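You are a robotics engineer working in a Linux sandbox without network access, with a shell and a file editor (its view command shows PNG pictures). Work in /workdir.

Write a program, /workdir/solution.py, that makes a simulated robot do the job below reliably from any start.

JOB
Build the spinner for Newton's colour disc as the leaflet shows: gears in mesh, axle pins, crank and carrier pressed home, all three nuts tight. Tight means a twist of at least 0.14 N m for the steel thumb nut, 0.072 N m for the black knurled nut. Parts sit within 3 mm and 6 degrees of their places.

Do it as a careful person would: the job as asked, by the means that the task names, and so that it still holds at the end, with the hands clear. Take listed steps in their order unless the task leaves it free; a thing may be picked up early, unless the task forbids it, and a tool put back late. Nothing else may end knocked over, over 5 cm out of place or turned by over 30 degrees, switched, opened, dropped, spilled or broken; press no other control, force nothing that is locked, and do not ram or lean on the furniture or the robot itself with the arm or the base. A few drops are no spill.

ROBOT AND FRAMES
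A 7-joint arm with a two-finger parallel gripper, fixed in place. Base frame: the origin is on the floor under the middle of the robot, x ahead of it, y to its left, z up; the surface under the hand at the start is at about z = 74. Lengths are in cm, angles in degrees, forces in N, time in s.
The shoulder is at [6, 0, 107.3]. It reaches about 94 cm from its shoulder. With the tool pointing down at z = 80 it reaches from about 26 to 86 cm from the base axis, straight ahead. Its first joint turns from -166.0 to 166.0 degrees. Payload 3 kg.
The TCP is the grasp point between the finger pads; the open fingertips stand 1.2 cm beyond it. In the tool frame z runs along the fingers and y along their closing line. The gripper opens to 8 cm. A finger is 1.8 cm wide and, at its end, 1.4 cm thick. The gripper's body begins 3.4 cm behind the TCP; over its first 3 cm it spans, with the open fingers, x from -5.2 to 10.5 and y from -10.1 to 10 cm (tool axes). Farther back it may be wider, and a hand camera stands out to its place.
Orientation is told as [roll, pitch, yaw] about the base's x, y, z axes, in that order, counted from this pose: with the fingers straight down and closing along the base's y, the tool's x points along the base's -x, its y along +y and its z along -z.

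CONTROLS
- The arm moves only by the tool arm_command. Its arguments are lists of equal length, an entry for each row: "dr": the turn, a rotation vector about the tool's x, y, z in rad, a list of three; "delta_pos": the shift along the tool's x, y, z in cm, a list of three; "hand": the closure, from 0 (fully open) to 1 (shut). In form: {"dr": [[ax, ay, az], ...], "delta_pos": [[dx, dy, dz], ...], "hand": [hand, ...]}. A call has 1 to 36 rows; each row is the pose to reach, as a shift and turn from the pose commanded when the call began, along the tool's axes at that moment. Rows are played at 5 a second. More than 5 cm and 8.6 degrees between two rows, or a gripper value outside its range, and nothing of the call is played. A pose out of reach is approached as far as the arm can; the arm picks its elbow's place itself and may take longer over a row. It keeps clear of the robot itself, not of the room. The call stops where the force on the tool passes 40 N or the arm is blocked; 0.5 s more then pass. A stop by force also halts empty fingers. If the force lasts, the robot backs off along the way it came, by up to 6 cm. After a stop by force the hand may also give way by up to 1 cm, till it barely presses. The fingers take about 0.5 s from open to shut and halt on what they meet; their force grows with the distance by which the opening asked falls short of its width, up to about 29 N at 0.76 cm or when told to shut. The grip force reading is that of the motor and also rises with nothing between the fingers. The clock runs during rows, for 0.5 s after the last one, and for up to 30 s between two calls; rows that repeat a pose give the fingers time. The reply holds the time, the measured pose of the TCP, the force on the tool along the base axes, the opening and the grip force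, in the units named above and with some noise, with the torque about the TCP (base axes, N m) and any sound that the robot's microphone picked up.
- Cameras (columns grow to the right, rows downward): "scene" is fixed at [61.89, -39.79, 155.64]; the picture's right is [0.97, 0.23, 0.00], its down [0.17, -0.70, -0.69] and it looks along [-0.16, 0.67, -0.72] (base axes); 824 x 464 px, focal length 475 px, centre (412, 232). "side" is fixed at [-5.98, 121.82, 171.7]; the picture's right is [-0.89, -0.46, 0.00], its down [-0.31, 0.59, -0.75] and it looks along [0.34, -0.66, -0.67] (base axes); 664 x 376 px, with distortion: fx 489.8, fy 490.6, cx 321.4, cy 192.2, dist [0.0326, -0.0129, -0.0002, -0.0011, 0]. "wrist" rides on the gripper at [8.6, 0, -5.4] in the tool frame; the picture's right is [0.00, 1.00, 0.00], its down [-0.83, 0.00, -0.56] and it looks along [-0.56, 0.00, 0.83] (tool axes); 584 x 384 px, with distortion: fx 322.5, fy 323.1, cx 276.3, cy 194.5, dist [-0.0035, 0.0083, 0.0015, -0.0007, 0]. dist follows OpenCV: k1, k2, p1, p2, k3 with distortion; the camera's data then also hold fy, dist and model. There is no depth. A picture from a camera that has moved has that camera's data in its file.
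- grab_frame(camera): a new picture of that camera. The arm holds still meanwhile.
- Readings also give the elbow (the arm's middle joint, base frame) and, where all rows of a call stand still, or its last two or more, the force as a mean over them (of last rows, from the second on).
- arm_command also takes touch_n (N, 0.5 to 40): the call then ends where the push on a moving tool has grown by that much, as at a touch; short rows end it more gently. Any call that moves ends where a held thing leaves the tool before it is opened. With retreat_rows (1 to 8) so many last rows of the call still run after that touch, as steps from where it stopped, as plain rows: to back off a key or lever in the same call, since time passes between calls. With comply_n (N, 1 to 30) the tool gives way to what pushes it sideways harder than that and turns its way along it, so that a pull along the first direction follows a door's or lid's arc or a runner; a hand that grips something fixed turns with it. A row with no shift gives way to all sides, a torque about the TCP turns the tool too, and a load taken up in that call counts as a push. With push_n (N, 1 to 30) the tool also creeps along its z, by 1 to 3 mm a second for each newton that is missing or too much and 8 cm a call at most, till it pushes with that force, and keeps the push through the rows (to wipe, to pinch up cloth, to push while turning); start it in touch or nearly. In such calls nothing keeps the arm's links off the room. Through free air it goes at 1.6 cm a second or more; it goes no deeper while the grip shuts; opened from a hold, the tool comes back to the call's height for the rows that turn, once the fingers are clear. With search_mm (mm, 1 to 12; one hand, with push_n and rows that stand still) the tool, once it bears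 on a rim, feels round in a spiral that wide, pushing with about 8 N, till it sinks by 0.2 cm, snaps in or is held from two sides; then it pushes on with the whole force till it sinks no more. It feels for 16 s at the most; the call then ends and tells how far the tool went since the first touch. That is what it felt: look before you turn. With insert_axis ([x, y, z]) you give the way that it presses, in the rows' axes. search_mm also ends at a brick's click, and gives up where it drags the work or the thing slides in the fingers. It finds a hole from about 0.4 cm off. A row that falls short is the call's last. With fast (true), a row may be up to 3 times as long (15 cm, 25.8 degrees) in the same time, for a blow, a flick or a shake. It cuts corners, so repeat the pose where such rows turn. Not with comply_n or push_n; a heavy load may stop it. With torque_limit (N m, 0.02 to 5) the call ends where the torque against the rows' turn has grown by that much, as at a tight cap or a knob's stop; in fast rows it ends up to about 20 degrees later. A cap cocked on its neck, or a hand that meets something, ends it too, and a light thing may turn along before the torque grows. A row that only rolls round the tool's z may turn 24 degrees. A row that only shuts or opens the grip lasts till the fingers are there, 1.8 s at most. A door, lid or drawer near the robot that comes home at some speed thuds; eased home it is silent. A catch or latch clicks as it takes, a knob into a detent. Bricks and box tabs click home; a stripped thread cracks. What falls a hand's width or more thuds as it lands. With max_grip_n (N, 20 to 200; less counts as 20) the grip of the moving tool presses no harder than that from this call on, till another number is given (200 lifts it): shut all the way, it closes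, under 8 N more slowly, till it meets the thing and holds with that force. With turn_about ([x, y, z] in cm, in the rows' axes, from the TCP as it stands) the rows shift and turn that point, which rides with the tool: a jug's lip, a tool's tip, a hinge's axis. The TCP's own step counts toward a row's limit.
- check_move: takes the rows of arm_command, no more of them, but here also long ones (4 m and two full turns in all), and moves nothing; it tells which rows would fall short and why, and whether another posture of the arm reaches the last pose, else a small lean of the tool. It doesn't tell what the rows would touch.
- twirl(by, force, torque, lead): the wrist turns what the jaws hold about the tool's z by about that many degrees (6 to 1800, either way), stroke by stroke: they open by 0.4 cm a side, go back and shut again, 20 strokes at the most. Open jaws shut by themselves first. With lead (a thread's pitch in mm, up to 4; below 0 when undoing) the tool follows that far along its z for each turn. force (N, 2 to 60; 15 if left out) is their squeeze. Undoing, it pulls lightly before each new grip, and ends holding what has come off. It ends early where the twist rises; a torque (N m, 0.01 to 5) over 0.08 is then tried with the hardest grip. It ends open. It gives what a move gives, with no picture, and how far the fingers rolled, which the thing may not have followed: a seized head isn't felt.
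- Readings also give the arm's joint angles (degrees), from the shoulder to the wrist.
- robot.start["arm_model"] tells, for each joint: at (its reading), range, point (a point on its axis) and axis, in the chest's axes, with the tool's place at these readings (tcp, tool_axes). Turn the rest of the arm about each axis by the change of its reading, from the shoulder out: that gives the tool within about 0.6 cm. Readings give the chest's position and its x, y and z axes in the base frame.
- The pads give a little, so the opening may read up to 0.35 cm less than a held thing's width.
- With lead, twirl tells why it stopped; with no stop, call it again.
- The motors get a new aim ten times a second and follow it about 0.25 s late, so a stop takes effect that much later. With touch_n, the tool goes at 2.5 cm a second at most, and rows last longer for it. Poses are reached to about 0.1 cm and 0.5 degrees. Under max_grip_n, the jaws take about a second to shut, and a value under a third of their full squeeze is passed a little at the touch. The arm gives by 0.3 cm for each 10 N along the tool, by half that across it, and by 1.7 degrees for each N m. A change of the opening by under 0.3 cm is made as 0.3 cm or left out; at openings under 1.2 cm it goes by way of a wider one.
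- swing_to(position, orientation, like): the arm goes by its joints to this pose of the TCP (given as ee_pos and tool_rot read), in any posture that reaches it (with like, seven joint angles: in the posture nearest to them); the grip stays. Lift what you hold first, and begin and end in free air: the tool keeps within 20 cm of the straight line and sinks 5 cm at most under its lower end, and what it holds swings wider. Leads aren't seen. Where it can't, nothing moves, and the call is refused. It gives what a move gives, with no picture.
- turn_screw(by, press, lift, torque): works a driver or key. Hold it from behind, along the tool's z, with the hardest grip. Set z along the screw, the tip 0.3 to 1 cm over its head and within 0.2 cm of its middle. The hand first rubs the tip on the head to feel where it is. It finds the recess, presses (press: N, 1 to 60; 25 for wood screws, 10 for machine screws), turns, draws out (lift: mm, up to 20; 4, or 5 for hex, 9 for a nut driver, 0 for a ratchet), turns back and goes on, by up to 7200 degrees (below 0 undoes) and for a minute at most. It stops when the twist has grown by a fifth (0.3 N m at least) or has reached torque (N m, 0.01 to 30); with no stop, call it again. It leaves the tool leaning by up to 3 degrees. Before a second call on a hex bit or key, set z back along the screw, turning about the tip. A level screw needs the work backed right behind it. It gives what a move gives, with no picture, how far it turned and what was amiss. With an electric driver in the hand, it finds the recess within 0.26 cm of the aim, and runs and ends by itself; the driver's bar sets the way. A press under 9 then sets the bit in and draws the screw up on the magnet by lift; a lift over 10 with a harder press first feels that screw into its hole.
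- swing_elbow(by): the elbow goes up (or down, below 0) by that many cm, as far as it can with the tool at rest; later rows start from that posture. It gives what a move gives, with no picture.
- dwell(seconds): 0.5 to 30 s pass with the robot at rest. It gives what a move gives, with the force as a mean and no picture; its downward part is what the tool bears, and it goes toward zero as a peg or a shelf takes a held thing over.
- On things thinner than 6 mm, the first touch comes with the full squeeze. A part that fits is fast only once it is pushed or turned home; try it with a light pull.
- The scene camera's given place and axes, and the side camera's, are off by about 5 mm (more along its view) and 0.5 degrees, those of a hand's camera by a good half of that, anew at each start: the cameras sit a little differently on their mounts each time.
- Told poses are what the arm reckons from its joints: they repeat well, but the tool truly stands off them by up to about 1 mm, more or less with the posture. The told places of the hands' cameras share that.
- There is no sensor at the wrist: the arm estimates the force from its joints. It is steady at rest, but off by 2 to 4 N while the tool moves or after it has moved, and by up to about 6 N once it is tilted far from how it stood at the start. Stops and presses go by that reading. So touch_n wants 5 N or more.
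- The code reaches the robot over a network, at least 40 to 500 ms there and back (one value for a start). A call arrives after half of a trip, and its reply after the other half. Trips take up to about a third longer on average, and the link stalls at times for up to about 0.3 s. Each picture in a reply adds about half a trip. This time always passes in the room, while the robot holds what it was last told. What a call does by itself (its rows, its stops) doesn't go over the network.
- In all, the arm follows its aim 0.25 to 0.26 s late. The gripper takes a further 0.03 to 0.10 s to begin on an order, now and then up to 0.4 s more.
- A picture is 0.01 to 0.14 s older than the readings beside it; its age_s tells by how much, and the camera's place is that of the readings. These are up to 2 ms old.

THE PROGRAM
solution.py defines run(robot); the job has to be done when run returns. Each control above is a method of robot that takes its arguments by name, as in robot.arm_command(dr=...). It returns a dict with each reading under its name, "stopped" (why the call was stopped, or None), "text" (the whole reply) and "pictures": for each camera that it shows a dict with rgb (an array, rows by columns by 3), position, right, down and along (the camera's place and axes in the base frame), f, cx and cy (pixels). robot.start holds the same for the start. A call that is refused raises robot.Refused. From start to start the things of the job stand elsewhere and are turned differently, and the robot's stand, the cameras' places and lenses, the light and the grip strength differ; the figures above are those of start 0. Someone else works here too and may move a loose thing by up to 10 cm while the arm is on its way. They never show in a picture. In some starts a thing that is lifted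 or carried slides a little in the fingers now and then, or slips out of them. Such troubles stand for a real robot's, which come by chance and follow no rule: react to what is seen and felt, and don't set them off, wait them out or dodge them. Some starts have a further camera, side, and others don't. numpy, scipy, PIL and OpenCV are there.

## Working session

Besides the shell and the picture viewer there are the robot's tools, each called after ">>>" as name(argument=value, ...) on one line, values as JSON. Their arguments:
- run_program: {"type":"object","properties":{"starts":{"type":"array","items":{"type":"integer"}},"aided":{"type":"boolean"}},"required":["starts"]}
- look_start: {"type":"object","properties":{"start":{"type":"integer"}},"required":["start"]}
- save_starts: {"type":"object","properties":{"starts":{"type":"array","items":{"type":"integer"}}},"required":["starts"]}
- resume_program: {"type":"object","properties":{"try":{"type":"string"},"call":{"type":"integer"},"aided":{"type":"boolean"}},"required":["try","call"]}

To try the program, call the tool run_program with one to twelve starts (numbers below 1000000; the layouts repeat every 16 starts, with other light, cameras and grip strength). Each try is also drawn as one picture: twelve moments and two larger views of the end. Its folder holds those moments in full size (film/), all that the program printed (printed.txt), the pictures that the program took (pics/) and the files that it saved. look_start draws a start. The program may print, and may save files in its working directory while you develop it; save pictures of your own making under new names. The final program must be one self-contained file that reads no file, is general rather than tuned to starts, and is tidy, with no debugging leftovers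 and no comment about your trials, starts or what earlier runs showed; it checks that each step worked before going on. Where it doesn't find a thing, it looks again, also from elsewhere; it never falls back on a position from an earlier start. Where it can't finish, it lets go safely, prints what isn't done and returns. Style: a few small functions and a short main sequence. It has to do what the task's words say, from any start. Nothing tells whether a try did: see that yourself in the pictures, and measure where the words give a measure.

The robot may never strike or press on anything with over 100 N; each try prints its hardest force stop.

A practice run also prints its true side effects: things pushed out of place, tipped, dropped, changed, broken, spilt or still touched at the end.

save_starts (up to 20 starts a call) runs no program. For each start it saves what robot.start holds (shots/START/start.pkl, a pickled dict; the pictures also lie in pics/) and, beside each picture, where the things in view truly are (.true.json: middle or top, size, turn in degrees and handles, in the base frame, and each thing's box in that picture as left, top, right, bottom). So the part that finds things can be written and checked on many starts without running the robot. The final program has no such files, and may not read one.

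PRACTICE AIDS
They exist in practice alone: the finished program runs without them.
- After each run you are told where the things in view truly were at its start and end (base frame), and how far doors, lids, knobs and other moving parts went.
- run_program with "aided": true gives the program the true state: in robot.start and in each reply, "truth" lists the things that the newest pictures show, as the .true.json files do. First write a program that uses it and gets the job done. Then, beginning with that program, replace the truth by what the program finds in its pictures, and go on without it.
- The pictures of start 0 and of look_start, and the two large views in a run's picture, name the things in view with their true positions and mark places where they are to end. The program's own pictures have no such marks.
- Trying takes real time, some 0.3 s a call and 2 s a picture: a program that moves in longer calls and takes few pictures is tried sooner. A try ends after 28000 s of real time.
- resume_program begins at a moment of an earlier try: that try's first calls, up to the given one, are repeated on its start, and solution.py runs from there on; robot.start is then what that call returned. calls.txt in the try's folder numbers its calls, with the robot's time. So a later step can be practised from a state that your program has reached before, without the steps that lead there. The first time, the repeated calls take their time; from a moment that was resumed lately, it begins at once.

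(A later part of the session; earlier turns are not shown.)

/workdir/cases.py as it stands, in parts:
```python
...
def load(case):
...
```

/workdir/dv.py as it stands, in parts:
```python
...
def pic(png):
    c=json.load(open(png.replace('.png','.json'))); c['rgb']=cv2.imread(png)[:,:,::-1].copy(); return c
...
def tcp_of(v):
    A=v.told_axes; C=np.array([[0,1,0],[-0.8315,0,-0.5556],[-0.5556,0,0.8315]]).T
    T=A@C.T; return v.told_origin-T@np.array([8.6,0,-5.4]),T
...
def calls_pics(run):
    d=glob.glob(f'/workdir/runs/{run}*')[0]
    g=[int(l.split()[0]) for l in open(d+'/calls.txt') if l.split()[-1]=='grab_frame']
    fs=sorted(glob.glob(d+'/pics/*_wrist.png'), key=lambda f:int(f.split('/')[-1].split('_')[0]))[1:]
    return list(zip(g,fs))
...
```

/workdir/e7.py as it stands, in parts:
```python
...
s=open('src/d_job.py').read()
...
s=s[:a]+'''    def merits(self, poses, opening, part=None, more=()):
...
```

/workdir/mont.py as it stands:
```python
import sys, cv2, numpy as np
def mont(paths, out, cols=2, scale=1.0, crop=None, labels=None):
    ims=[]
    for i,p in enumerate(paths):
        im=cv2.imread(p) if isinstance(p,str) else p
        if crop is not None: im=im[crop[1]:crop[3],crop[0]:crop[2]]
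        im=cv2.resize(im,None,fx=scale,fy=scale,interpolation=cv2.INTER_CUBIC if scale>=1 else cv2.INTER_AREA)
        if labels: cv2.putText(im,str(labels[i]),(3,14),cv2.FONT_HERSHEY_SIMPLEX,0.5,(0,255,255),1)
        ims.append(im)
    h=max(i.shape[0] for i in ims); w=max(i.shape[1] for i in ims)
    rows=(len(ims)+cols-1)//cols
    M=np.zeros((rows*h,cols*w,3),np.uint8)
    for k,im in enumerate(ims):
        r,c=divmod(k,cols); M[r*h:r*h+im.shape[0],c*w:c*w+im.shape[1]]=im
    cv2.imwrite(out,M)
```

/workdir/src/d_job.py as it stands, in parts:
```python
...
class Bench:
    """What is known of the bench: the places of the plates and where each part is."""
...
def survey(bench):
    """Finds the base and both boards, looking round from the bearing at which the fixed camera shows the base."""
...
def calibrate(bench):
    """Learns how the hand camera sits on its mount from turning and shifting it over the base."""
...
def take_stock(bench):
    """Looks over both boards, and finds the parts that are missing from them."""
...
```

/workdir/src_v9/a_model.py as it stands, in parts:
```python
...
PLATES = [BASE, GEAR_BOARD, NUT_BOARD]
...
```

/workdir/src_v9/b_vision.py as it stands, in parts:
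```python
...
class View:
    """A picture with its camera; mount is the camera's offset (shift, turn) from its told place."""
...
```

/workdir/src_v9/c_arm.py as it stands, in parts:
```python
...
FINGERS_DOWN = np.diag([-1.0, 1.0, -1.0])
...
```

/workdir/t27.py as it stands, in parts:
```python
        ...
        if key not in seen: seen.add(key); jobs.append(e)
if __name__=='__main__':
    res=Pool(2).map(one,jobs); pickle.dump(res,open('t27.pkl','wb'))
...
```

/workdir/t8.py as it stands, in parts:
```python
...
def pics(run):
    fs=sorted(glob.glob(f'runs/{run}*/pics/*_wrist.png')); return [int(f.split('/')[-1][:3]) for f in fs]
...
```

```bash
cd /workdir && cat src/b_vision.py; cat dv.py
```

```text
# ---------------------------------------------------------------- seeing

def balanced(image):
    """The picture without its colour cast, which is taken from its greyer half."""
    rgb = image[::4, ::4].reshape(-1, 3)
    rgb = rgb[(rgb.min(1) > 45) & (rgb.max(1) < 250)]
    if len(rgb) < 100:
        return image
    ratios = rgb / rgb.mean(1, keepdims=True)
    greys = ratios[np.ptp(ratios, axis=1) < 0.25]
    return image / np.median(greys, axis=0) if len(greys) > 100 else image


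class View:
    """A picture with its camera; mount is the camera's offset (shift, turn) from its told place."""

    def __init__(self, picture, mount=np.zeros(6)):
        self.image = balanced(picture["rgb"].astype(np.float32))
        self.lens = np.array([[picture["f"], 0, picture["cx"]], [0, picture.get("fy", picture["f"]), picture["cy"]], [0, 0, 1]])
        self.dist = np.array(picture.get("dist", np.zeros(5)), float)
        self.told_axes = Rotation.from_matrix(np.array([picture[k] for k in ("right", "down", "along")]).T).as_matrix()
        self.told_origin = np.array(picture["position"], float)
        self.clear = np.ones(self.image.shape[:2], np.uint8)
        self.set_mount(mount)

    def behind(self, bodies):
        """The same view, without what these convex bodies hide."""
        view = copy.copy(self)
        view.clear = self.clear.copy()
        for points in bodies:
            hull = cv2.convexHull(self.pixels(points).astype(np.int32))
            cv2.fillConvexPoly(view.clear, hull, 0)
            cv2.polylines(view.clear, [hull], True, 0, 7)
        return view

    def set_mount(self, mount):
        self.axes = self.told_axes @ Rotation.from_rotvec(mount[3:6]).as_matrix()
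        self.origin = self.told_origin + self.told_axes @ mount[:3]

    def pixels(self, points):
        q = (np.asarray(points, float) - self.origin) @ self.axes
        x, y = (np.clip(q[..., k] / np.maximum(q[..., 2], 1e-3), -2, 2) for k in (0, 1))
        k1, k2, p1, p2 = self.dist[:4]
        r = np.minimum(x * x + y * y, 2)
        gain = 1 + k1 * r + k2 * r * r
        x, y = x * gain + 2 * p1 * x * y + p2 * (r + 2 * x * x), y * gain + p1 * (r + 2 * y * y) + 2 * p2 * x * y
        return np.stack([x, y], -1) * np.diag(self.lens)[:2] + self.lens[:2, 2]

    def sees(self, pixels, margin=1.0):
        size = np.array(self.image.shape[1::-1])
        column, row = np.moveaxis(np.clip(pixels, 0, size - 1).astype(int), -1, 0)
        return np.all((pixels > margin) & (pixels < size - 1 - margin), axis=-1) & (self.clear[row, column] > 0)

    def outline(self, face, place, z):
        return face.seen_from(turned(self.origin - [*place[:2], z], -place[2]))

    def share(self, outline, place, z):
        """How much of an outline is in sight."""
        return self.sees(self.pixels(at(place, outline[:, :3], z))).mean()

    def colours(self, pixels):
        return cv2.remap(self.image, pixels.astype(np.float32), None, cv2.INTER_LINEAR, borderMode=cv2.BORDER_REPLICATE)

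    def from_above(self, centre, z, half, step):
        """The level plane at height z round a centre, as a picture with columns along x and rows along y."""
        ticks = np.arange(-round(half / step), round(half / step) + 1) * step
        x, y = np.meshgrid(centre[0] + ticks, centre[1] + ticks)
        pixels = self.pixels(np.stack([x, y, z + 0 * x], -1))
        return self.colours(pixels), self.sees(pixels), ticks


def tints(rgb):
    """Brightness and two colour contrasts, with strong colours toned down."""
    r, g, b = np.moveaxis(np.log(np.asarray(rgb, np.float32) + 12), -1, 0)
    return np.stack([0.25 * (r + g + b), np.tanh(4 * (r - g)), np.tanh(3 * (g - b))], -1)


def plate_sketch(plate, patches, step):
    """A plate with patches of colour (x, y, radius, colour) and a margin of table, as seen from above."""
    x, y = np.meshgrid(*[np.arange(-round((h + 2) / step), round((h + 2) / step) + 1) * step for h in plate.half])
    sketch = np.where(((abs(x) < plate.half[0]) & (abs(y) < plate.half[1]))[..., None], plate.colour, GREY)
    for px, py, radius, colour in patches:
        sketch[np.hypot(x - px, y - py) < radius] = colour
    return cv2.GaussianBlur(tints(sketch), (0, 0), 1.0)


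def spot_plate(view, plate, patches, centre, half, yaws=range(0, 360, 5), step=0.6):
    """The rough place of a plate in a view, and how well it matches (0 to 1)."""
    top, seen, _ = view.from_above(centre, plate.z, half, step / 2)
    top[~seen] = np.median(view.image, axis=(0, 1))
    top = cv2.GaussianBlur(tints(top), (0, 0), 1.5)[::2, ::2]
    sketch, middle = plate_sketch(plate, patches, step), (len(top) - 1) / 2
    best = (np.r_[centre[:2], 0], 0.0)
    for yaw in yaws:
        level = cv2.warpAffine(top, cv2.getRotationMatrix2D((middle, middle), float(yaw), 1), top.shape[:2])
        _, score, _, corner = cv2.minMaxLoc(cv2.matchTemplate(level, sketch, cv2.TM_CCOEFF_NORMED))
        if score > best[1]:
            offset = (corner + (np.array(sketch.shape[1::-1]) - 1) / 2 - middle) * step
            best = (np.r_[centre[:2] + turned(offset, yaw), yaw], score)
    return best


def stamp(points, weights, step):
    """Weighted points (x, y) as a filter kernel."""
    half = int(np.abs(points).max() / step) + 2
    kernel = np.zeros((2 * half + 1, 2 * half + 1), np.float32)
    cells = np.rint(points / step).astype(int) + half
    np.add.at(kernel, (cells[:, 1], cells[:, 0]), weights / len(points))
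    return kernel


def edge_field(top, blur):
    """For each cell the doubled direction of its colour edge as a vector, of length 1 at a clear edge."""
    soft = cv2.GaussianBlur(np.log(top + 15), (0, 0), max(blur, 0.9))
    gx, gy = (cv2.Sobel(soft, cv2.CV_32F, *order) / 8 for order in ((1, 0), (0, 1)))
    power = (gx * gx + gy * gy).sum(-1) + 0.04 ** 2
    return (gy * gy - gx * gx).sum(-1) / power, -2 * (gx * gy).sum(-1) / power


def face_scores(view, face, z, centre, half, step, yaws, least_share):
    """For each turn, how well a face matches in each cell round a centre, when its part stands at height z.

    What is hidden of the face does not count against it as long as some share of it is in sight."""
    level = z + face.z
    top, seen, _ = view.from_above(centre, level, half, step)
    seen = seen.astype(np.float32)
    field = [part * seen for part in edge_field(top, face.blur / step)]
    likeness = np.exp(-((tints(top) - tints(face.colour)) ** 2 * np.float32([1.2, 2.5, 2.5])).sum(-1)) * seen

    def flat(points, yaw):
        """Where points of the face appear in the level plane, from its centre."""
        rays = at((*centre[:2], yaw), points, z) - view.origin
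        return (view.origin + rays * (level - view.origin[2]) / rays[:, 2:])[:, :2] - centre[:2]

    def mean(points, *terms):
        """For each cell, the mean over the points in sight round it of some pictures, each with its weights."""
        share, *sums = (cv2.filter2D(image, -1, stamp(points, weights, step)) for image, weights in ((seen, 1.0), *terms))
        return sum(sums) / np.maximum(share, least_share)

    def along(outline, yaw):
        """For each cell, how well edges run along an outline that is centred there."""
        points = flat(outline[:, :3], yaw)
        dx, dy = (flat(outline[:, :3] + 0.01 * outline[:, 3:], yaw) - points).T
        return mean(points, *zip(field, (np.cos(2 * np.arctan2(dy, dx)), np.sin(2 * np.arctan2(dy, dx)))))

    def score(yaw):
        edges = along(view.outline(face, (*centre[:2], yaw), z), yaw) - (0 if face.gaps is None else np.maximum(along(face.gaps, yaw), 0))
        return edges * np.sqrt(np.clip(mean(flat(face.skin[:, :3], yaw), (likeness, 1.0)), 0, 1))
    return np.array([score(yaw) for yaw in yaws], np.float32)


def match_face(views, face, z, centre, reach, yaws):
    """The place within reach of a centre at which a face matches best in some views, and its score."""
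    half = reach + np.abs(face.outline[:, :2]).max() + 2
    pixel = np.linalg.norm(views[0].origin - [*centre[:2], z + face.z]) / views[0].lens[0, 0]
    step = min(max(pixel, half / 170, reach / 35), 0.15)
    scores = sum(face_scores(view, face, z, centre, half, step, yaws, 0.75 if isinstance(face, Pose) else 0.4) for view in views) / len(views)
    ticks = (np.arange(scores.shape[1]) - scores.shape[1] // 2) * step
    scores[:, np.hypot(*np.meshgrid(ticks, ticks)) > reach] = -1
    turn, row, column = np.unravel_index(scores.argmax(), scores.shape)
    return np.array([centre[0] + ticks[column], centre[1] + ticks[row], yaws[turn]]), float(scores[turn, row, column])


def nearest_edges(view, outline, place, z, window):
    """For each outline point: the strongest edge across it within a window of pixels, the normal, and if there is one."""
    points = at(place, outline[:, :3], z)
    pixels = view.pixels(points)
    along = view.pixels(points + 0.01 * turned(outline[:, 3:], place[2])) - pixels
    along /= np.linalg.norm(along, axis=1, keepdims=True) + 1e-12
    across = np.c_[along[:, 1], -along[:, 0]]
    offsets = np.arange(-window - 2, window + 2.01, 0.25)
    grid = pixels[:, None] + across[:, None] * offsets[None, :, None]
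    profile = sum(view.colours(grid + k * along[:, None]) for k in (-0.7, 0, 0.7)) / 3
    slope = 4 * np.linalg.norm(ndimage.gaussian_filter1d(profile, 2.5, axis=1, order=1), axis=2)[:, 7:-7]
    peak, rows = slope[:, 1:-1].argmax(1) + 1, np.arange(len(points))
    before, here, after = (slope[rows, peak + k] for k in (-1, 0, 1))
    shift = offsets[7:-7][peak] + 0.25 * np.clip((before - after) / np.minimum(2 * (before - 2 * here + after), -1e-6), -1, 1)
    good = (here >= np.maximum(before, after)) & (here > 3) & view.sees(pixels, window + 2)
    return pixels + across * shift[:, None], across, good


def misfit(view, outline, place, z, edges):
    pixels, across, good = edges
    return ((view.pixels(at(place, outline[:, :3], z)) - pixels) * across).sum(1)[good]


def fit_outline(view, outline, place, z, windows=(2, 1.5)):
    """A place refined on the edges of an outline, and the share of what is in sight of it that lies on edges."""
    place = np.array(place, float)
    for window in windows:
        edges, start = nearest_edges(view, outline, place, z, window), place
        place = least_squares(lambda p: np.r_[misfit(view, outline, p, z, edges), (p - start) * [1, 1, 0.2]],
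                              start, loss="cauchy", f_scale=window / 4).x
    hits = np.sum(abs(misfit(view, outline, place, z, edges)) < 0.8)
    return place, float(hits / len(outline) / max(view.share(outline, place, z), 0.2))


def yaws_of(face, yaw, spread):
    """The turns to try for a face: those within a spread of the expected one that look different."""
    spread = min(spread, face.period / 2)
    return yaw + np.linspace(-spread, spread, 1 + 2 * int(spread / (3.5 if face.period == 30 else 1.5)))


def find_face(view, face, z, place, reach, spread=15):
    """The exact place of a face near an expected one, and its score."""
    found, score = match_face([view], face, z, place, reach, yaws_of(face, place[2], spread))
    return fit_outline(view, view.outline(face, found, z), found, z)[0], score


def find_rise(view, face, z, place, rises, spread):
    """How much higher than expected a face stands over its place; with its exact place there, and its score."""
    tries = [(*match_face([view], face, z + rise, place, 0.16, yaws_of(face, place[2], spread)), rise) for rise in rises]
    found, score, rise = max(tries, key=lambda t: t[1] - 0.03 * abs(t[2]))
    found = fit_outline(view, view.outline(face, found, z + rise), found, z + rise)[0]
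    sight = np.r_[found[:2], z + rise + face.z] - view.origin
    back = (found - place)[:2] @ sight[:2] / (sight[:2] @ sight[:2])
    return rise - back * sight[2], found - [*(back * sight[:2]), 0], score


def find_plate(view, plate, place, reach, turn):
    """The exact place of a plate within a reach and a turn of an expected one, and the share of its outline found."""
    if reach:
        place = match_face([view], plate.face, plate.z, place, reach, place[2] + np.arange(-turn, turn + 0.1, 0.5))[0]
    return fit_outline(view, plate.face.outline, place, plate.z, (3, 2, 1.5))


def fit_mount(views, place):
    """The hand camera's offset and the base's place that agree best with views of the bare base."""
    outline, guess = BASE.face.outline, np.r_[np.zeros(6), place]
    edges = [nearest_edges(v, outline, find_plate(v, BASE, place, 1.5, 3)[0], BASE_Z, 1.5) for v in views]

    def errors(values, scale):
        for view in views:
            view.set_mount(values[:6])
        pixels = np.concatenate([misfit(v, outline, values[6:], BASE_Z, e) for v, e in zip(views, edges)])
        return np.r_[scale * np.arctan(pixels / scale), values[:3] / 0.5, values[3:6] / 0.005]
    for scale in (10, 1.5, 0.4):
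        fit = least_squares(errors, guess, x_scale="jac", args=(scale,))
        guess = fit.x
    return guess[:6], guess[6:], float(np.median(abs(fit.fun)))
"""dev: loads the model + vision code"""
import json,glob,cv2,numpy as np,pickle
src=''.join(open(f'/workdir/src/{n}.py').read() for n in ('a_model','b_vision','c_arm','d_job'))
def LOG(*a): print(*a)
def TRUTH(*a): return ""
exec(compile(src,'sol','exec'),globals())
np.set_printoptions(precision=2,suppress=True,linewidth=200)
from mont import mont
def pic(png):
    c=json.load(open(png.replace('.png','.json'))); c['rgb']=cv2.imread(png)[:,:,::-1].copy(); return c
def P(run,n,cam='wrist'): return glob.glob(f'/workdir/runs/{run}*/pics/{int(n):03d}_{cam}.png')[0]
def state(run,call=None):
    fs=sorted(glob.glob(f'/workdir/runs/{run}*/state_*.pkl'))
    return pickle.load(open(fs[0] if call is None else [f for f in fs if int(f[-8:-4])==call][0],'rb'))
def V(run,n,mount=None):
    return View(pic(P(run,n)),state(run)['arm']['mount'] if mount is None else mount)
def tcp_of(v):
    A=v.told_axes; C=np.array([[0,1,0],[-0.8315,0,-0.5556],[-0.5556,0,0.8315]]).T
    T=A@C.T; return v.told_origin-T@np.array([8.6,0,-5.4]),T
def draw(v,items,scale=2,gain=1.0):
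    im=cv2.resize(np.clip(v.image[:,:,::-1]*gain,0,255).astype(np.uint8),None,fx=scale,fy=scale,interpolation=cv2.INTER_CUBIC)
    for pts,col in items:
        for u in v.pixels(pts):
            cv2.circle(im,(int(round((u[0]+.5)*scale-.5)),int(round((u[1]+.5)*scale-.5))),1,col,-1)
    return im
def PC(run, call):
    """the picture taken at the last grab_frame up to this call"""
    d=glob.glob(f'/workdir/runs/{run}*')[0]
    g=[int(l.split()[0]) for l in open(d+'/calls.txt') if l.split()[-1]=='grab_frame']
    fs=sorted(glob.glob(d+'/pics/*_wrist.png'), key=lambda f:int(f.split('/')[-1].split('_')[0]))[1:]
    return [f for c,f in zip(g,fs) if c<=call][-1]
def VC(run, call):
    return View(pic(PC(run,call)), state(run)['arm']['mount'])
def crop(im, c, h, scale):
    x,y=int(c[0]),int(c[1]); im=cv2.copyMakeBorder(im,h,h,h,h,cv2.BORDER_CONSTANT)
    return cv2.resize(im[y:y+2*h,x:x+2*h],None,fx=scale,fy=scale,interpolation=cv2.INTER_CUBIC)
def wview(f, mount, opening):
    v=View(pic(f),mount); tcp,T=tcp_of(v)
    corners=[np.array(list(itertools.product(*finger.T))) for finger in hand_boxes(opening)[:2]]
    return v.behind([tcp+(p*[1,s,1])@T.T for p in corners for s in (-1,1)])
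def calls_pics(run):
    d=glob.glob(f'/workdir/runs/{run}*')[0]
    g=[int(l.split()[0]) for l in open(d+'/calls.txt') if l.split()[-1]=='grab_frame']
    fs=sorted(glob.glob(d+'/pics/*_wrist.png'), key=lambda f:int(f.split('/')[-1].split('_')[0]))[1:]
    return list(zip(g,fs))
def shots_of(run,a,b,p,n=2,h=4.5,size=280):
    """crops of the nearest pictures of a point between two calls"""
    m=state(run)['arm']['mount']; out=[]
    for c,f in calls_pics(run):
        if a<=c<=b:
            v=wview(f,m,8.0); u=v.pixels([p])[0]
            if v.sees(u[None],25)[0]: out.append((np.linalg.norm(v.origin-p),c,v,u))
    ims=[]
    for d,c,v,u in sorted(out,key=lambda t:t[0])[:n]:
        r=int(h*322/d); im=crop(np.clip(v.image[:,:,::-1]*1.2,0,255).astype(np.uint8),u,r,size/2/r); cv2.putText(im,f'{run[-2:]} #{c}',(3,14),0,0.5,(255,255,255)); ims.append(cv2.resize(im,(size,size)))
    return ims
```

```bash
cd /workdir && cat mock.py; cat src/z_debug.py; cat build.sh; sed -n 95,235p src/a_model.py
```

```text
"""dev: a kinematic stand-in for the robot with stubbed vision, to catch plain errors. mock.py LAYOUT"""
import sys,pickle,numpy as np,inspect as _ins,os,time
from scipy.spatial.transform import Rotation as Ro
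lay=int(sys.argv[1]); L=pickle.load(open('/workdir/layouts.pkl','rb'))[lay]
start=pickle.load(open(f'/workdir/shots/{lay}/start.pkl','rb'))
code=open('/workdir/solution.py').read(); os.makedirs('/tmp/mock',exist_ok=True); os.chdir('/tmp/mock')
G={'__name__':'sol'}; sys.modules['sol']=type(sys)('sol'); G=sys.modules['sol'].__dict__
exec(compile(code,'solution.py','exec'),G)
FD=G['FINGERS_DOWN']; vals=list(L.values()) if isinstance(L,dict) else list(L)
TRUE={p:np.array(v,float)[:3] for p,v in zip(G['PLATES'],vals[:3])}
def up(name):
    for f in _ins.stack(0)[1:]:
        if name in f.frame.f_locals: return f.frame.f_locals[name]
def inside(fn): return any(f.function==fn for f in _ins.stack(0))
class Robot:
    class Refused(Exception): pass
    def __init__(s):
        s.start=start; s.p=np.array(start['ee_pos'],float); s.A=Ro.from_euler('xyz',start['tool_rot'],degrees=True).as_matrix()@FD; s.op=8.; s.t=0; s.pics=0; s.h=0
    def rep(s,stopped=None,text=''):
        return {'ee_pos':s.p.tolist(),'tool_rot':Ro.from_matrix(s.A@FD).as_euler('xyz',degrees=True).tolist(),'wrist_force':[0,0,0],'wrist_torque':[0,0,0],'opening':s.op,'stopped':stopped,'text':text,'time_s':round(s.t,1),'joint angles':[]}
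    def arm_command(s,dr,delta_pos,hand,**o):
        assert 1<=len(dr)<=36
        d=np.vstack([[0,0,0],delta_pos]); r=Ro.from_rotvec(np.vstack([[0,0,0],dr])); w=(r[:-1].inv()*r[1:]).as_rotvec(degrees=True); st=np.linalg.norm(np.diff(d,axis=0),axis=1)
        for a,b in zip(w,st):
            pure=b<1e-6 and np.hypot(*a[:2])<1e-4
            if b>5 or np.linalg.norm(a)>(24 if pure else 8.6): print('REFUSED',a,b,[f.function for f in _ins.stack(0)][1:7]); raise s.Refused('row')
        s.t+=0.2*len(dr)+0.8
        if inside('slide') and s.h==1 and hand[-1]==1: TRUE[up('plate')][:2]+=(s.A@d[-1])[:2]
        s.p=s.p+s.A@d[-1]; s.A=s.A@r[-1].as_matrix()
        if hand[-1]<1: s.op=8*(1-hand[-1])
        elif s.h<1: s.op=0 if inside('play_drop') and not inside('grip') else (up('width') if inside('take') or inside('scoop') else up('part').width) 
        if hand[-1]==1 and s.h<1 and inside('grip') and any(map(inside,('take','scoop','wind_back'))):
            fr=[f for f in _ins.stack(0) if f.function in('take','scoop','wind_back')][0].frame.f_locals; s.op=(fr['width'] if 'width' in fr else fr['part'].width)-0.05
        s.h=hand[-1]
        if inside('lower'): s.p[2]+=0.5; return s.rep("stopped in row 3: the commanded pose now lies on the row's line")
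        if o.get('torque_limit',1)<0.2: return s.rep('stopped: torque')
        return s.rep(text='heard: snap' if o.get('push_n',0)>=15 else '')
    def check_move(s,dr,delta_pos,hand):
        assert 1<=len(dr)<=36; return {'text':'every row is in reach'}
    def twirl(s,**o): s.t+=30; s.op+=0.8; s.h=0.5; return s.rep('the twist rose to the torque')
    def grab_frame(s,camera):
        s.pics+=1; s.t+=0.5; c=dict(start['pictures']['wrist']); C=np.array([[0,1,0],[-0.8315,0,-0.5556],[-0.5556,0,0.8315]]); 
        c['right'],c['down'],c['along']=(C@s.A.T).tolist(); c['position']=(s.p+s.A@[8.6,0,-5.4]).tolist()
        return {'pictures':{'wrist':c}}
G['spot_plate']=lambda view,plate,*a,**k:(TRUE[plate].copy(),0.8)
G['find_plate']=lambda view,plate,*a:(TRUE[plate].copy(),0.9)
G['fit_mount']=lambda views,place:(np.zeros(6),place,0.1)
def match_face(views,face,z,centre,reach,yaws):
    b=up('bench'); part=up('part')
    if inside('take_stock') and not inside('locate'): return np.array(centre,float),(0.1 if part is G['DISC_SPINDLE'] else 0.6)
    if inside('best_find'): return np.r_[centre[:2],yaws[len(yaws)//2]],0.5+0.1*((face.tip>0)!=(part in STOOD))
    if inside('crank_turn'): match_face.n+=1; return np.r_[centre[:2],centre[2]+(140,40,0,0,0)[match_face.n]],0.5
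    if inside('take_stock') and b.at_home(part) and not match_face.once>1: match_face.once+=1; return np.array(centre,float),0.1
    return np.array(centre,float),0.6
STOOD=set(); _su=G['stand_up']
def su(b,f): _su(b,f); STOOD.add(f.pose.part)
G['stand_up']=su
match_face.n=-1; match_face.once=0
G['fell_home']=lambda b,p,f=G['fell_home']:f(b,p) and False
G['match_face']=match_face; G['fit_outline']=lambda view,o,place,z,*a:(np.array(place,float),0.9)
r=Robot(); t=time.time(); G['run'](r); G['_LOG'].flush(); print('robot s',round(r.t),'pics',r.pics,'cpu',round(time.time()-t))


np.set_printoptions(precision=2, suppress=True, linewidth=200)
import pickle as _pk, base64 as _b64
_LOG = open("log.txt", "w")
_N = [0]
def LOG(*a):
    print(*[round(x, 2) if isinstance(x, float) else x for x in a], file=_LOG, flush=True)
def SAID(arm):
    skip = ('time_s','ee_pos','tool_rot','wrist_force','wrist_torque','opening','finger_force','joint angles','elbow',"joints allow a turn about the tool's z of",'chest position','chest axes','mean force','mean torque')
    t = " | ".join(l for l in arm.reply["text"].split("\n") if l.split(":")[0] not in skip)
    for a, b in (("the force on the tool changed by as much as was asked; the commanded pose now lies on the row's line, as far along as the tool got", "touch"), ("; the commanded pose is now the measured one", " [meas]"), ("the tool went since the first touch", "went"), ("stopped in row", "stop")):
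        t = t.replace(a, b)
    return f"#{_N[0]} t={arm.reply['time_s']} {t}"
def TRUTH(bench, part):
    names = {"spacer": "orange spacer", "blue gear": "blue double gear", "yellow gear": "yellow double gear", "bridge": "bridge bar", "bush": "flanged bush", "thumb nut": "steel thumb nut", "crank": "red crank"}
    things = bench.arm.reply.get("truth") or getattr(bench.robot, "last_truth", None) or []
    things = things.get("things", []) if isinstance(things, dict) else things
    return " TRUE " + " ".join(f"{t['centre']} tilt {t['tilt']}" for t in things if names.get(part.name, part.name) in t["name"]) if things else ""
Hold.__repr__ = lambda s: f"hold({s.offset},{s.below:.2f},{s.turn:.1f})"
class _Counted:
    def __init__(s, r): s._r = r; s.start = r.start; s.Refused = r.Refused; s.last_truth = None
    def __getattr__(s, k):
        f = getattr(s._r, k)
        def call(**kw):
            _N[0] += 1
            out = f(**kw)
            if k == "grab_frame": s.last_truth = out.get("truth")
            return out
        return call
def _enc(x):
    if isinstance(x, Part): return ("P", PARTS.index(x)) if x in PARTS else ("N", x.name)
    if isinstance(x, Plate): return ("L", PLATES.index(x))
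    if isinstance(x, dict): return {_enc(k): _enc(v) for k, v in x.items()}
    if isinstance(x, list): return [_enc(v) for v in x]
    if isinstance(x, Hold): return ("H", _enc(dict(x.__dict__)))
    return x
def _dec(x):
    if isinstance(x, tuple) and len(x) == 2 and isinstance(x[0], str) and x[0] == "P": return PARTS[x[1]]
    if isinstance(x, tuple) and len(x) == 2 and isinstance(x[0], str) and x[0] == "H": return Hold(**_dec(x[1]))
    if isinstance(x, tuple) and len(x) == 2 and isinstance(x[0], str) and x[0] == "L": return PLATES[x[1]]
    if isinstance(x, dict): return {_dec(k): _dec(v) for k, v in x.items()}
    if isinstance(x, list): return [_dec(v) for v in x]
    return x
def MARK(bench, name):
    st = dict(n=_N[0], bench={k: _enc(v) for k, v in bench.__dict__.items() if k not in ("robot", "arm", "views", "tried")},
              arm={k: v for k, v in bench.arm.__dict__.items() if k not in ("robot", "reply")})
    _pk.dump(st, open(f"state_{_N[0]:04d}.pkl", "wb"))
    LOG(f"== {name} #{_N[0]} t={bench.arm.reply['time_s']}")
def RESTORE(robot, blob):
    st = _pk.loads(_b64.b64decode(blob))
    _N[0] = st["n"]
    bench = Bench.__new__(Bench); arm = Arm.__new__(Arm)
    bench.robot = arm.robot = _Counted(robot); bench.arm = arm
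    bench.__dict__.update({k: _dec(v) for k, v in st["bench"].items()}); arm.__dict__.update(st["arm"])
    arm.reply = robot.start
    return bench
_run, _fit = run, fit
def fit(bench, part):
    MARK(bench, part.name)
    return _fit(bench, part)
def run(robot):
    try:
        _run(_Counted(robot))
    except Exception:
        import traceback; LOG(traceback.format_exc()[-1500:]); print("CRASH")
cat src/a_model.py src/b_vision.py src/c_arm.py src/d_job.py src/z_debug.py $1 > solution.py; python3 -m py_compile solution.py
    gaps = None                 # lines along which it has no edge
    blur = 0.0                  # the size of details that are to be overlooked

    def seen_from(self, eye):
        """The outline, with the side of the lower rim that faces an eye in the thing's own frame."""
        if self.skirt is None:
            return self.outline
        rim = self.skirt[:, :2]
        return np.vstack([self.outline, self.skirt[((eye[:2] - rim) * rim).sum(1) > 0]])


def round_face(z, radius, bore, wall, colour):
    outline = np.vstack([ring(radius, z), ring(bore, z)]) if bore else ring(radius, z)
    return Face(z, outline, ring((radius + max(bore, 0.3)) / 2, z), colour, 0, ring(radius, z - wall) if wall else None, bore)


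def gear_face(count, z, wall, colour):
    return Face(z, teeth(count, z), ring(0.1 * count - 0.45, z), colour, 360 / count, teeth(count, z - wall) if wall else None)


def bridge_face(z):
    holes = [ring(r, z, side * x) for side in (-1, 1) for x, r in ((PIN_X, 0.32), (SPINDLE_X, 0.63), (STUD_X, 0.33))]
    skin = np.vstack([line((-12, y, z), (12, y, z), 1.0) for y in (-1, 1)])
    return Face(z, np.vstack([box(12.3, 1.4, z)] + holes), skin, STEEL, 180)


def crank_face(z):
    nose = ring(0.88, z)
    sides = [line((-3.6, y, z), (0, y, z), 0.2) for y in (-0.88, 0.88)]
    return Face(z, np.vstack([nose[nose[:, 0] > 0]] + sides), line((-2.2, 0, z), (0.5, 0, z)), RED, 360, ring(0.88, 0))


def disc_face(z):
    hub = round_face(z, 1.15, 0.3, 0, BLACK)
    return Face(z, np.vstack([hub.outline, ring(4.9, z - 0.87)]), hub.skin, BLACK)


@dataclass(eq=False)
class Plate:
    """A board or the base."""
    name: str
    half: tuple         # half its length and width
    z: float            # its top in the base frame
    colour: tuple
    handles: list       # the studs or pegs (x, y, width, height of the TCP) by which it can be slid
    marks: tuple = ()   # outlines printed on it
    patches: tuple = ()  # and their colours (x, y, radius, colour)

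    @property
    def face(self):
        skin = box(self.half[0] - 0.6, self.half[1] - 0.3, 0, step=1.0)
        return Face(0, np.vstack([box(*self.half, 0, step=0.5), *self.marks]), skin, self.colour)

    @property
    def top(self):
        """Points all over its top and along its edge."""
        x, y = np.meshgrid(*[np.linspace(-h, h, int(2 * h) + 1) for h in self.half])
        return np.vstack([np.c_[x.ravel(), y.ravel(), 0 * x.ravel()], box(*self.half, 0)[:, :3]])

    def margin(self, place, points):
        """How far inside the edge of the plate at a place the outermost of some points (x, y) is."""
        return (self.half - abs(turned(points - place[:2], -place[2]))).min()

    def gap(self, place, points):
        """The least distance of points (x, y) from the plate at a place; 0 where one is over it."""
        return np.linalg.norm(np.maximum(abs(turned(points - place[:2], -place[2])) - self.half, 0), axis=-1).min()


BASE = Plate("base", (14, 6), BASE_Z, GREEN, [(-STUD_X, 0, 0.6, 3.7), (STUD_X, 0, 0.6, 3.7)],
             (box(5.0, 0.91, 0, y=-4.59, step=0.2), *(ring(r, 0, x) for x in (-SPINDLE_X, SPINDLE_X) for r in (1.03, 1.52))),
             ((-SPINDLE_X, 0, 1.4, RED), (SPINDLE_X, 0, 1.4, WHITE), *((x, -4.6, 0.9, (160, 135, 80)) for x in np.arange(-4, 4.1, 0.5))))
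GEAR_BOARD = Plate("gear board", (13, 14), BOARD_Z, WOOD, [(0, -2, 2.4, 1.45)])
NUT_BOARD = Plate("nut board", (12.5, 14), BOARD_Z, WOOD, [(-3, -4, 0.5, 1.45)])
PLATES = [BASE, GEAR_BOARD, NUT_BOARD]
STUDS = [(-STUD_X, 0.3, 0, 6.6), (STUD_X, 0.3, 0, 6.6)]


@dataclass(eq=False)
class Part:
    name: str
    board: Plate
    home: tuple         # its place on the board
    face: Face
    bulk: list          # the upright cylinders (x, radius, bottom, top) that it fills
    width: float        # where it is gripped
    grip_z: float       # the height of the TCP in the grip
    seat: tuple         # its place along the base, and how much higher it sits there than on the board
    travel: float       # the way from first touch to seat
    play: float = 0.35  # how far from its place on the board it may be

    @property
    def bottom(self):
        return self.bulk[0][2]

    @property
    def top(self):
        return max(top for x, _, _, top in self.bulk if abs(x) < 1)

    @property
    def body(self):
        """Points all over it."""
        return np.vstack(solids(self.bulk, (0, 0, 0), 0))

    def poses(self):
        """The ways in which it can rest on a floor, upright first."""
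        return [Pose(self, *way) for way in [(0, [self.grip_z]), *FALLS.get(self.name, [])]]

    def leaning(self):
        """The ways in which it can rest with one end on an edge."""
        return [Pose(self, tip, FALLS[self.name][0][1]) for tip in LEANS.get(self.name, [])]


def gear(name, home, colour, seat, travel):
    return Part(name, GEAR_BOARD, home, gear_face(28, 1.6, 0.8, colour), [(0, 3, 0.8, 1.6), (0, 1.4, 1.6, 2.7)], 2.65, 2.97, seat, travel)


def spindle(name, home, face, radius, grip_z, seat):
    bulk = [(0, 0.4, -1.7, 0), (0, 0.7, 0, face.z - 0.85), (0, radius, face.z - 0.85, face.z), (0, 0.4, face.z, 7.6)]
    return Part(name, GEAR_BOARD, home, face, bulk, 0.8, grip_z, (seat, 0), 1.7)


PINS = [Part("axle pin", GEAR_BOARD, (x, -10.5), round_face(1.2, 0.7, 0, 1.2, STEEL),
             [(0, 0.3, -1.6, 0), (0, 0.7, 0, 1.2), (0, 0.3, 1.2, 5.15)], 0.6, 2.55, (seat, 0), 1.6)
        for x, seat in ((-3.5, PIN_X), (-9.5, -PIN_X))]
DISC_SPINDLE = spindle("disc spindle", (9, -10.5), gear_face(12, 2.05, 0.85, WHITE), 1.4, 4.7, SPINDLE_X)
SPACER = Part("spacer", GEAR_BOARD, (2.5, -10.5), round_face(0.95, 0.7, 0.33, 0.95, ORANGE), [(0, 0.7, 0, 1)], 1.4, 1.4, (-PIN_X, 1.2), 3.95)
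BLUE_GEAR = gear("blue gear", (8.5, -3), BLUE, (PIN_X, 0.4), 3.95)
YELLOW_GEAR = gear("yellow gear", (0, -2), YELLOW, (-PIN_X, 1.4), 2.95)
CRANK_SPINDLE = spindle("crank spindle", (-8.5, -3), gear_face(28, 3.95, 0.85, RED), 3.0, 5.4, -SPINDLE_X)
PILLARS = [Part("pillar", NUT_BOARD, (x, -4), round_face(4.6, 0.8, 0.33, 4.6, BLACK), [(0, 0.8, 0, 4.6)], 1.6, 3.7, (seat, 0), 6.6)
           for x, seat in ((-9, STUD_X), (-3, -STUD_X))]
BRIDGE = Part("bridge", GEAR_BOARD, (0, 8.5), bridge_face(1.6), [(x, 1.5, 1.0, 1.6) for x in np.linspace(-11, 11, 15)],
              2.8, 1.6, (0, 3.6), 3.0, play=1.5)
BUSHES = [Part("bush", NUT_BOARD, (x, -4), round_face(1.35, 1.0, 0.41, 0.8, BRASS), [(0, 0.6, 0, 0.55), (0, 1, 0.55, 1.35)],
               2.0, 1.92, (seat, 4.65), 2.95) for x, seat in ((3, SPINDLE_X), (9, -SPINDLE_X))]
THUMB_NUTS = [Part("thumb nut", NUT_BOARD, (x, -10.5), round_face(1.38, 1.1, 0.32, 1.38, STEEL), [(0, 0.6, 0, 0.45), (0, 1.08, 0.45, 1.4)],
                   2.2, 1.65, (seat, 5.2), 1.4) for x, seat in ((-9, STUD_X), (-3, -STUD_X))]
CRANK = Part("crank", NUT_BOARD, (-6.4, 3.5), crank_face(2.05),
             [(0, 0.9, 0, 2.05), *((x, 0.89, 1.3, 2.05) for x in (-1.2, -2.4, -3.5)), (-3.5, 0.8, 2.05, 4.5)], 1.8, 2.0, (-SPINDLE_X, 6.2), 1.4)
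```

```bash
cd /workdir && cat src/c_arm.py; sed -n 934,1045p src/d_job.py
```

```text
# ---------------------------------------------------------------- moving

FINGERS_DOWN = np.diag([-1.0, 1.0, -1.0])
STIFFNESS = 25.0            # N for each cm that the arm gives upward
GIVE = 0.015                # and cm for each N that it gives sideways
REACH = 79.0                # from the shoulder, level, with the fingers down
WRIST = 22.0                # behind the TCP
WRIST_TURNS = (-100, 188)   # the hand's yaw against its bearing from the shoulder
LOOK_Z = TABLE_Z + 15.5     # the empty hand clears everything here
CARRY_Z = TABLE_Z + 20.0    # and here a held part does


def tool_axes(yaw, lean=0.0):
    """The tool's axes; with a lean above 0 the fingers point towards the camera's side."""
    return Rotation.from_euler("xyz", [0, lean, yaw], degrees=True).as_matrix() @ FINGERS_DOWN


def heading(yaw):
    return turned([1.0, 0.0, 0.0], yaw)


def hand_boxes(opening):
    """One half of the hand as boxes in its own axes: finger, body, the block behind it, camera, bracket and wrist."""
    gap = opening / 2
    return np.array([[(-0.9, gap, -0.7), (0.9, gap + 1.4, FINGERTIP)], [(-1.1, gap, -3.5), (1.1, gap + 2.4, -0.7)],
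                     [(-2.1, 0, -6), (2.1, 10.2, -3.4)], [(-3, 0, -12), (3, 10.4, -6)], [(-5.2, 0, -8.2), (0, 1.7, -4.7)],
                     [(7.2, 0, -8.5), (10.9, 1.5, -4.8)], [(0, 0, -10), (8, 0.7, -6.5)], [(-5, 0, -25), (5, 5, -12)]])


def clearance(points, tcp, axes, opening):
    """The least distance from points to the hand; below 0 if some are inside it."""
    boxes, local = hand_boxes(opening), (points - tcp) @ axes
    local[:, 1] = abs(local[:, 1])
    beyond = np.maximum(boxes[:, None, 0] - local, local - boxes[:, None, 1])
    return (np.linalg.norm(np.maximum(beyond, 0), axis=2) + np.minimum(beyond.max(2), 0)).min()


class Arm:
    """The robot's arm, moved by absolute poses: a position, a yaw and a lean."""

    def __init__(self, robot):
        self.robot = robot
        self.shoulder = np.add(robot.start["chest position"], robot.start["arm_model"]["point"][0])
        self.hand = 0.0
        self.mount = np.zeros(6)
        self.heard = ""     # since the last grip
        self.read(robot.start)
        self.aim_here()

    def read(self, reply):
        self.reply = reply
        self.position = np.array(reply["ee_pos"], float)
        self.axes = Rotation.from_euler("xyz", reply["tool_rot"], degrees=True).as_matrix() @ FINGERS_DOWN
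        self.force = np.array(reply["wrist_force"], float)
        self.opening = reply["opening"]
        self.heard += "".join(row for row in reply["text"].splitlines() if row.startswith("heard"))

    def aim_here(self):
        """Takes the measured pose as the commanded one."""
        self.aim, self.aim_axes = self.position.copy(), self.axes.copy()
        _, lean, yaw = self.reply["tool_rot"]
        self.yaw, self.lean = self.unwound(yaw, self.position), lean if abs(lean) > 3 else 0.0

    def distance(self, position):
        return np.hypot(position[0] - self.shoulder[0], position[1] - self.shoulder[1])

    def bearing(self, position):
        return np.degrees(np.arctan2(position[1] - self.shoulder[1], position[0] - self.shoulder[0]))

    def unwound(self, yaw, position):
        """The same yaw, counted so that the wrist gets there without passing its stop."""
        middle = self.bearing(position) + np.mean(WRIST_TURNS)
        return middle + wrap(yaw - middle)

    def turns_to(self, yaw, position):
        return WRIST_TURNS[0] <= self.unwound(yaw, position) - self.bearing(position) <= WRIST_TURNS[1]

    def within(self, place, reach):
        """The spot (x, y) nearest to a place that is within a reach of the shoulder."""
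        return self.shoulder[:2] + np.clip(self.distance(place), 36, reach) * heading(self.bearing(place))[:2]

    def spans(self, position, yaw, lean):
        return self.distance(position - WRIST * tool_axes(yaw, lean)[:, 2]) < REACH + 1.2

    def reaches(self, poses):
        """Whether the joints allow these poses, one after another, and the ways into them."""
        if not any(lean for *_, lean in poses):
            return True
        rows = [self.pose]
        for position, yaw, lean in poses:
            rows += self.rows_to(rows[-1], position + 6 * UP - 5 * tool_axes(yaw, lean)[:, 2], yaw, lean)[::-4][::-1]
            rows += self.rows_to(rows[-1], position)[-1:]
        return "every row is in reach" in self.robot.check_move(**self.command(rows[1:]))["text"]

    def command(self, rows):
        """The arguments for a call that plays these rows; the turns are counted on past half a turn."""
        turns = [np.zeros(3)]
        for row in rows:
            turn = Rotation.from_matrix(self.aim_axes.T @ tool_axes(*row[3:])).as_rotvec()
            turns.append(turn * (1 - 2 * np.pi / np.linalg.norm(turn)) if np.linalg.norm(turn - turns[-1]) > np.pi else turn)
        return {"dr": np.array(turns[1:]).tolist(), "hand": [self.hand] * len(rows),
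                "delta_pos": [((row[:3] - self.aim) @ self.aim_axes).tolist() for row in rows]}

    def call(self, control, **arguments):
        try:
            self.read(control(**arguments))
        except self.robot.Refused as refusal:
            raise Mishap(f"a move was refused: {refusal}") from None

    def play(self, rows, **options):
        """Plays rows (x, y, z, yaw, lean); tells whether they ran to their end."""
        self.call(self.robot.arm_command, **self.command(rows), **options)
        stopped, end = self.reply["stopped"], rows[-1]
        if stopped and ("row's line" not in stopped or end[3] != self.yaw):
            self.aim_here()
            return False
        way = end[:3] - self.aim
        self.aim = self.aim + way * (((self.position - self.aim) @ way) / max(way @ way, 1e-9) if stopped else 1)
        self.aim_axes, (self.yaw, self.lean) = tool_axes(*end[3:]), end[3:]
        if "push_n" in options:
            self.aim[2] = self.position[2] - self.force[2] / STIFFNESS
        return not stopped

    def rows_to(self, start, position, yaw=None, lean=None, step=4.0):
        """Rows on the straight way from one pose to another, so many cm apart."""
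        end = np.r_[position, start[3] if yaw is None else self.unwound(yaw, position), start[4] if lean is None else lean]
        count = int(max(np.linalg.norm(end[:3] - start[:3]) / step, np.linalg.norm(end[3:] - start[3:]) / 7.5)) + 1
        return [start + (end - start) * k / count for k in range(1, count + 1)]

    @property
    def pose(self):
        return np.r_[self.aim, self.yaw, self.lean]

    def follow(self, rows, **options):
        """Plays any number of rows, in calls that turn by less than half a turn."""
        while rows:
            count = len(list(itertools.takewhile(lambda row: abs(row[3] - self.yaw) < 170, rows[:36])))
            if not self.play(rows[:count], **options):
                return False
            rows = rows[count:]
        return True

    def move(self, position, yaw=None, lean=None, step=4.0, **options):
        """Goes straight to a pose; tells whether it got there without a stop."""
        return self.follow(self.rows_to(self.pose, position, yaw, lean, step), **options)

    def travel(self, rows):
        """Follows rows through free air."""
        if not self.spans(rows[-1][:3], *rows[-1][3:]):
            raise Mishap("the place is out of reach")
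        if not self.follow(rows):
            raise Mishap("the arm was stopped on its way: " + self.reply["stopped"])
        self.settle(0.25)

    def hop(self, position, yaw=None, lean=None):
        """Goes to a pose, crossing at the greater of the two heights unless both are clear of everything."""
        height = min(max(self.aim[2], position[2]), CARRY_Z)
        rows = self.rows_to(self.pose, np.r_[self.aim[:2], max(self.aim[2], height)], step=3)
        rows += self.rows_to(rows[-1], np.r_[position[:2], max(position[2], height)], yaw, lean)
        self.travel(rows + self.rows_to(rows[-1], position, step=3))

    def settle(self, tolerance=0.035):
        """Corrects what friction and earlier contacts leave between the commanded and the measured pose."""
        wanted, axes = self.pose, tool_axes(self.yaw, self.lean)
        for _ in range(4):
            miss = (wanted[:3] - self.position) * [1, 1, 0.5]
            if np.linalg.norm(miss) < tolerance and Rotation.from_matrix(axes @ self.axes.T).magnitude() < 0.004 + tolerance / 30:
                break
            self.aim, self.aim_axes = self.position.copy(), self.axes.copy()
            turn = Rotation.from_matrix(axes @ self.axes.T).magnitude()
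            if np.linalg.norm(wanted[:3] - self.aim) > 4 or turn > 0.13:
                self.aim_here()
                raise Mishap("the arm did not reach its pose")
            self.play([wanted])

    def push(self, force, rows, **options):
        """Presses straight down with a force through some rows."""
        return self.follow(rows, push_n=force, insert_axis=(-UP @ self.aim_axes).tolist(), **options)

    def roll(self, angle, step=22, **options):
        """Rolls the upright hand on the spot; tells whether it got round without a stop."""
        calls = int(abs(angle) / 160) + 1
        count = int(abs(angle) / calls / step) + 1
        turns = np.outer(np.arange(1, count + 1), [0, 0, 0, angle / calls / count, 0])
        return all(self.play(self.pose + turns, **options) for _ in range(calls))

    def twirl(self, **options):
        """Lets the wrist screw on what the fingers hold; gives why it stopped."""
        self.call(self.robot.twirl, **options)
        self.aim_here()
        self.open_to(self.opening)
        return self.reply["stopped"] or ""

    def ease(self):
        """Takes the push off what the hand bears on."""
        if self.force[2] > 5:
            self.move(self.aim + UP * self.force[2] / STIFFNESS, step=0.5)
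            self.aim[2] = self.position[2]

    def open_to(self, width):
        """Sets the opening for the next move."""
        self.hand = float(np.clip(1 - width / 8, 0, 1))

    def grip(self, width):
        self.open_to(width)
        self.play([self.pose])
        self.heard = ""

    def holds(self, width):
        return self.hand == 1 and abs(self.opening - width + 0.1) < 0.33

    def look(self):
        """A picture of the hand camera, without what the fingers hide."""
        view = View(self.robot.grab_frame(camera="wrist")["pictures"]["wrist"], self.mount)
        corners = [np.array(list(itertools.product(*finger.T))) for finger in hand_boxes(self.opening)[:2]]
        return view.behind([self.position + (points * [1, side, 1]) @ self.axes.T for points in corners for side in (-1, 1)])


def fit(bench, part):
    """Joins a part, and checks by feel and by sight that it is home."""
    arm, again = bench.arm, part in bench.fitted
    goal = grip_anew(bench, part) if again else present(bench, part)
    felt_home = JOINS.get(part, slide_on)(arm, part, goal)
    gap, yaw = arm.position[2] - goal[2], bench.where(part)[0][2]
    bench.hold, bench.fitted[part] = None, gap
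    release(arm, part.width + 1.2)
    rise, score = inspect(bench, part, gap, yaw)
    bench.fitted[part] = rise if score > FOUND else max(gap, 0)
    if felt_home and (again or bench.fitted[part] < 0.3):
        return
    if not felt_home and (score < TRACE or rise < SUNK):
        bench.lose(part, goal)
    elif again and gap < 0.2:
        return bench.doubts.append(f"the {part.name} is on its seat, but was not felt to be fast")
    raise Mishap(f"the {part.name} is not home")


def crank_turn(bench):
    """How far the crank is turned from the way that the leaflet shows."""
    view = look_at(bench.arm, bench.seat_of(CRANK)[0], CARRY_Z, bench.arm.bearing(bench.seat_of(CRANK)[0]) + 44)
    track(bench, BASE, view)
    seat, z = bench.seat_of(CRANK)
    place, score = match_face([view], CRANK.face, z, seat, 0.25, seat[2] + np.arange(-180, 180, 2))
    LOG("  crank", place - seat, score)
    return place[2] - seat[2] if score > FAINT else 0.0


def set_crank(bench):
    """Turns the crank back by what tightening the black nut has turned it."""
    arm = bench.arm
    for _ in range(3):
        turn = crank_turn(bench)
        if abs(turn) < 3:
            return
        seat, z = bench.seat_of(CRANK)
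        tcp, back = np.r_[seat[:2], z + CRANK.grip_z], np.clip(-turn, -100, 100)
        yaws = [yaw for yaw in grip_yaws(CRANK, seat[2] + turn) if abs(arm.unwound(yaw, tcp) + back - arm.bearing(tcp) - 44) < 144]
        take(arm, tcp, bench.best_yaw(tcp, yaws, CRANK.width + 1.2, CRANK), CRANK.width)
        arm.roll(back, step=3, torque_limit=0.8)
        LOG("  turned", arm.force, SAID(arm))
        release(arm, CRANK.width + 1.2)


def back_off(bench, start_over):
    """Gets the hand clear after a mishap. A part that it still has as it should is kept, unless the step is to start over."""
    arm, hold = bench.arm, bench.hold
    has_something = arm.hand == 1 and arm.opening > 0.25
    if hold and (arm.holds(hold.part.width) or has_something and arm.position[2] > LOOK_Z):
        arm.move(np.r_[arm.aim[:2], max(arm.aim[2], CARRY_Z)], step=1.0)
        if start_over or not arm.holds(hold.part.width):
            set_down(bench, hold.part, *hold.frame)
        return
    if has_something and bench.lost:
        arm.move(np.r_[arm.aim[:2], TABLE_Z + FINGERTIP], step=0.4, touch_n=7)
    for part in [hold.part] if hold else list(bench.lost) * (arm.hand == 1):
        bench.lose(part, arm.position)
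    release(arm, arm.opening + 1.2)


def persist(step, bench, *what):
    """Does a step, and tries it anew after a mishap."""
    last, bench.failed = None, []
    for attempt in range(12):
        try:
            if last:
                back_off(bench, attempt % 3 == 0)
            return step(bench, *what)
        except Mishap as mishap:
            LOG("  MISHAP", mishap, bench.arm.position, bench.arm.opening, SAID(bench.arm))
            print(f"At {bench.arm.reply['time_s']:.0f} s: {mishap}.")
            last = mishap
            bench.failed.append(bench.arm.pose)
    raise Trouble(last)


def assemble(bench):
    for part in PARTS:
        if part not in bench.fitted:
            persist(fit, bench, part)
    persist(set_crank, bench)


def leave(bench):
    """Puts down what the hand still has, slides the boards back and lifts the hand clear."""
    if bench.hold or bench.arm.hand == 1:
        back_off(bench, True)
    put_back(bench)
    overview(bench.arm, bench.arm.bearing(bench.places.get(BASE, bench.arm.aim)))


def run(robot):
    bench = Bench(robot)
    try:
        survey(bench)
        calibrate(bench)
        persist(take_stock, bench)
        assemble(bench)
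        print("All parts are fitted and the three nuts are tight.")
    except Trouble as trouble:
        LOG("NOT DONE", trouble)
        print(f"Not done: {trouble}. Still to fit:", ", ".join(part.name for part in PARTS if part not in bench.fitted) or "nothing")
    try:
        persist(leave, bench)
    except Trouble as trouble:
        print(f"The bench is not tidy: {trouble}.")
    for doubt in bench.doubts:
        print(f"Not sure: {doubt}.")
    LOG("END", bench.doubts, SAID(bench.arm))
```

```bash
cd /workdir && cat > replay.py <<'EOF'
"""dev: replays the pictures of a run through the present src, with a kinematic arm. replay.py RUN [last picture]"""
import sys,pickle,time
from dv import *
import dv
Ro=Rotation
class Stop(Exception): pass
class Robot:
    class Refused(Exception): pass
    def __init__(s,run,last=10**9):
        d=glob.glob(f'/workdir/runs/{run}*')[0]; n=int(d.split('start')[-1])
        s.start=dict(pickle.load(open(f'/workdir/shots/{n}/start.pkl','rb')))
        s.p=np.array(s.start['ee_pos'],float); s.A=Ro.from_euler('xyz',s.start['tool_rot'],degrees=True).as_matrix()@FINGERS_DOWN; s.op=8.; s.pics=calls_pics(run); s.k=0; s.last=last
    def rep(s,stopped=None,text=''):
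        return {'ee_pos':s.p.tolist(),'tool_rot':Ro.from_matrix(s.A@FINGERS_DOWN).as_euler('xyz',degrees=True).tolist(),'wrist_force':[0,0,0],'wrist_torque':[0,0,0],'opening':s.op,'stopped':stopped,'text':text,'time_s':0,'joint angles':[]}
    def arm_command(s,dr,delta_pos,hand,**o):
        s.p=s.p+s.A@np.array(delta_pos[-1]); s.A=s.A@Ro.from_rotvec(dr[-1]).as_matrix(); s.op=max(8*(1-hand[-1]),0.75)
        return s.rep()
    def check_move(s,**o): return {'text':'every row is in reach'}
    def grab_frame(s,camera):
        if s.k>=len(s.pics) or s.pics[s.k][0]>s.last: raise Stop
        c,f=s.pics[s.k]; s.k+=1; p=pic(f); tcp,T=tcp_of(View(p)); off=np.linalg.norm(tcp-s.p)
        print(f'[#{c} {f.split("/")[-1][:3]}'+(f' OFF {off:.1f}' if off>0.7 else '')+']',end=' ')
        return {'pictures':{'wrist':p}}
dv.SAID=lambda arm:''
def replay(run,last=10**9):
    bench=Bench(Robot(run,last))
    try:
        survey(bench); calibrate(bench); take_stock(bench)
    except (Stop,Trouble,Mishap) as e: print('END',repr(e))
    return bench
if __name__=='__main__':
    b=replay(sys.argv[1],*map(int,sys.argv[2:])); pickle.dump(dict(mount=b.arm.mount,places=[b.places[p] for p in PLATES]),open(f'/workdir/v/rp_{sys.argv[1]}.pkl','wb'))
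EOF
ls shots | tr '\n' ' '
```

```text
0 1 10 1000 11 12 13 14 15 16 17 18 19 2 20 21 22 23 24 25 26 27 28 29 3 30 31 4 43 44 47 5 6 7 8 9 
```

>>> save_starts(starts=[120,124])

```text
shots/120: start.pkl, pics/000_scene.true.json, pics/000_wrist.true.json, pics/000_side.true.json
shots/124: start.pkl, pics/000_scene.true.json, pics/000_wrist.true.json, pics/000_side.true.json
```

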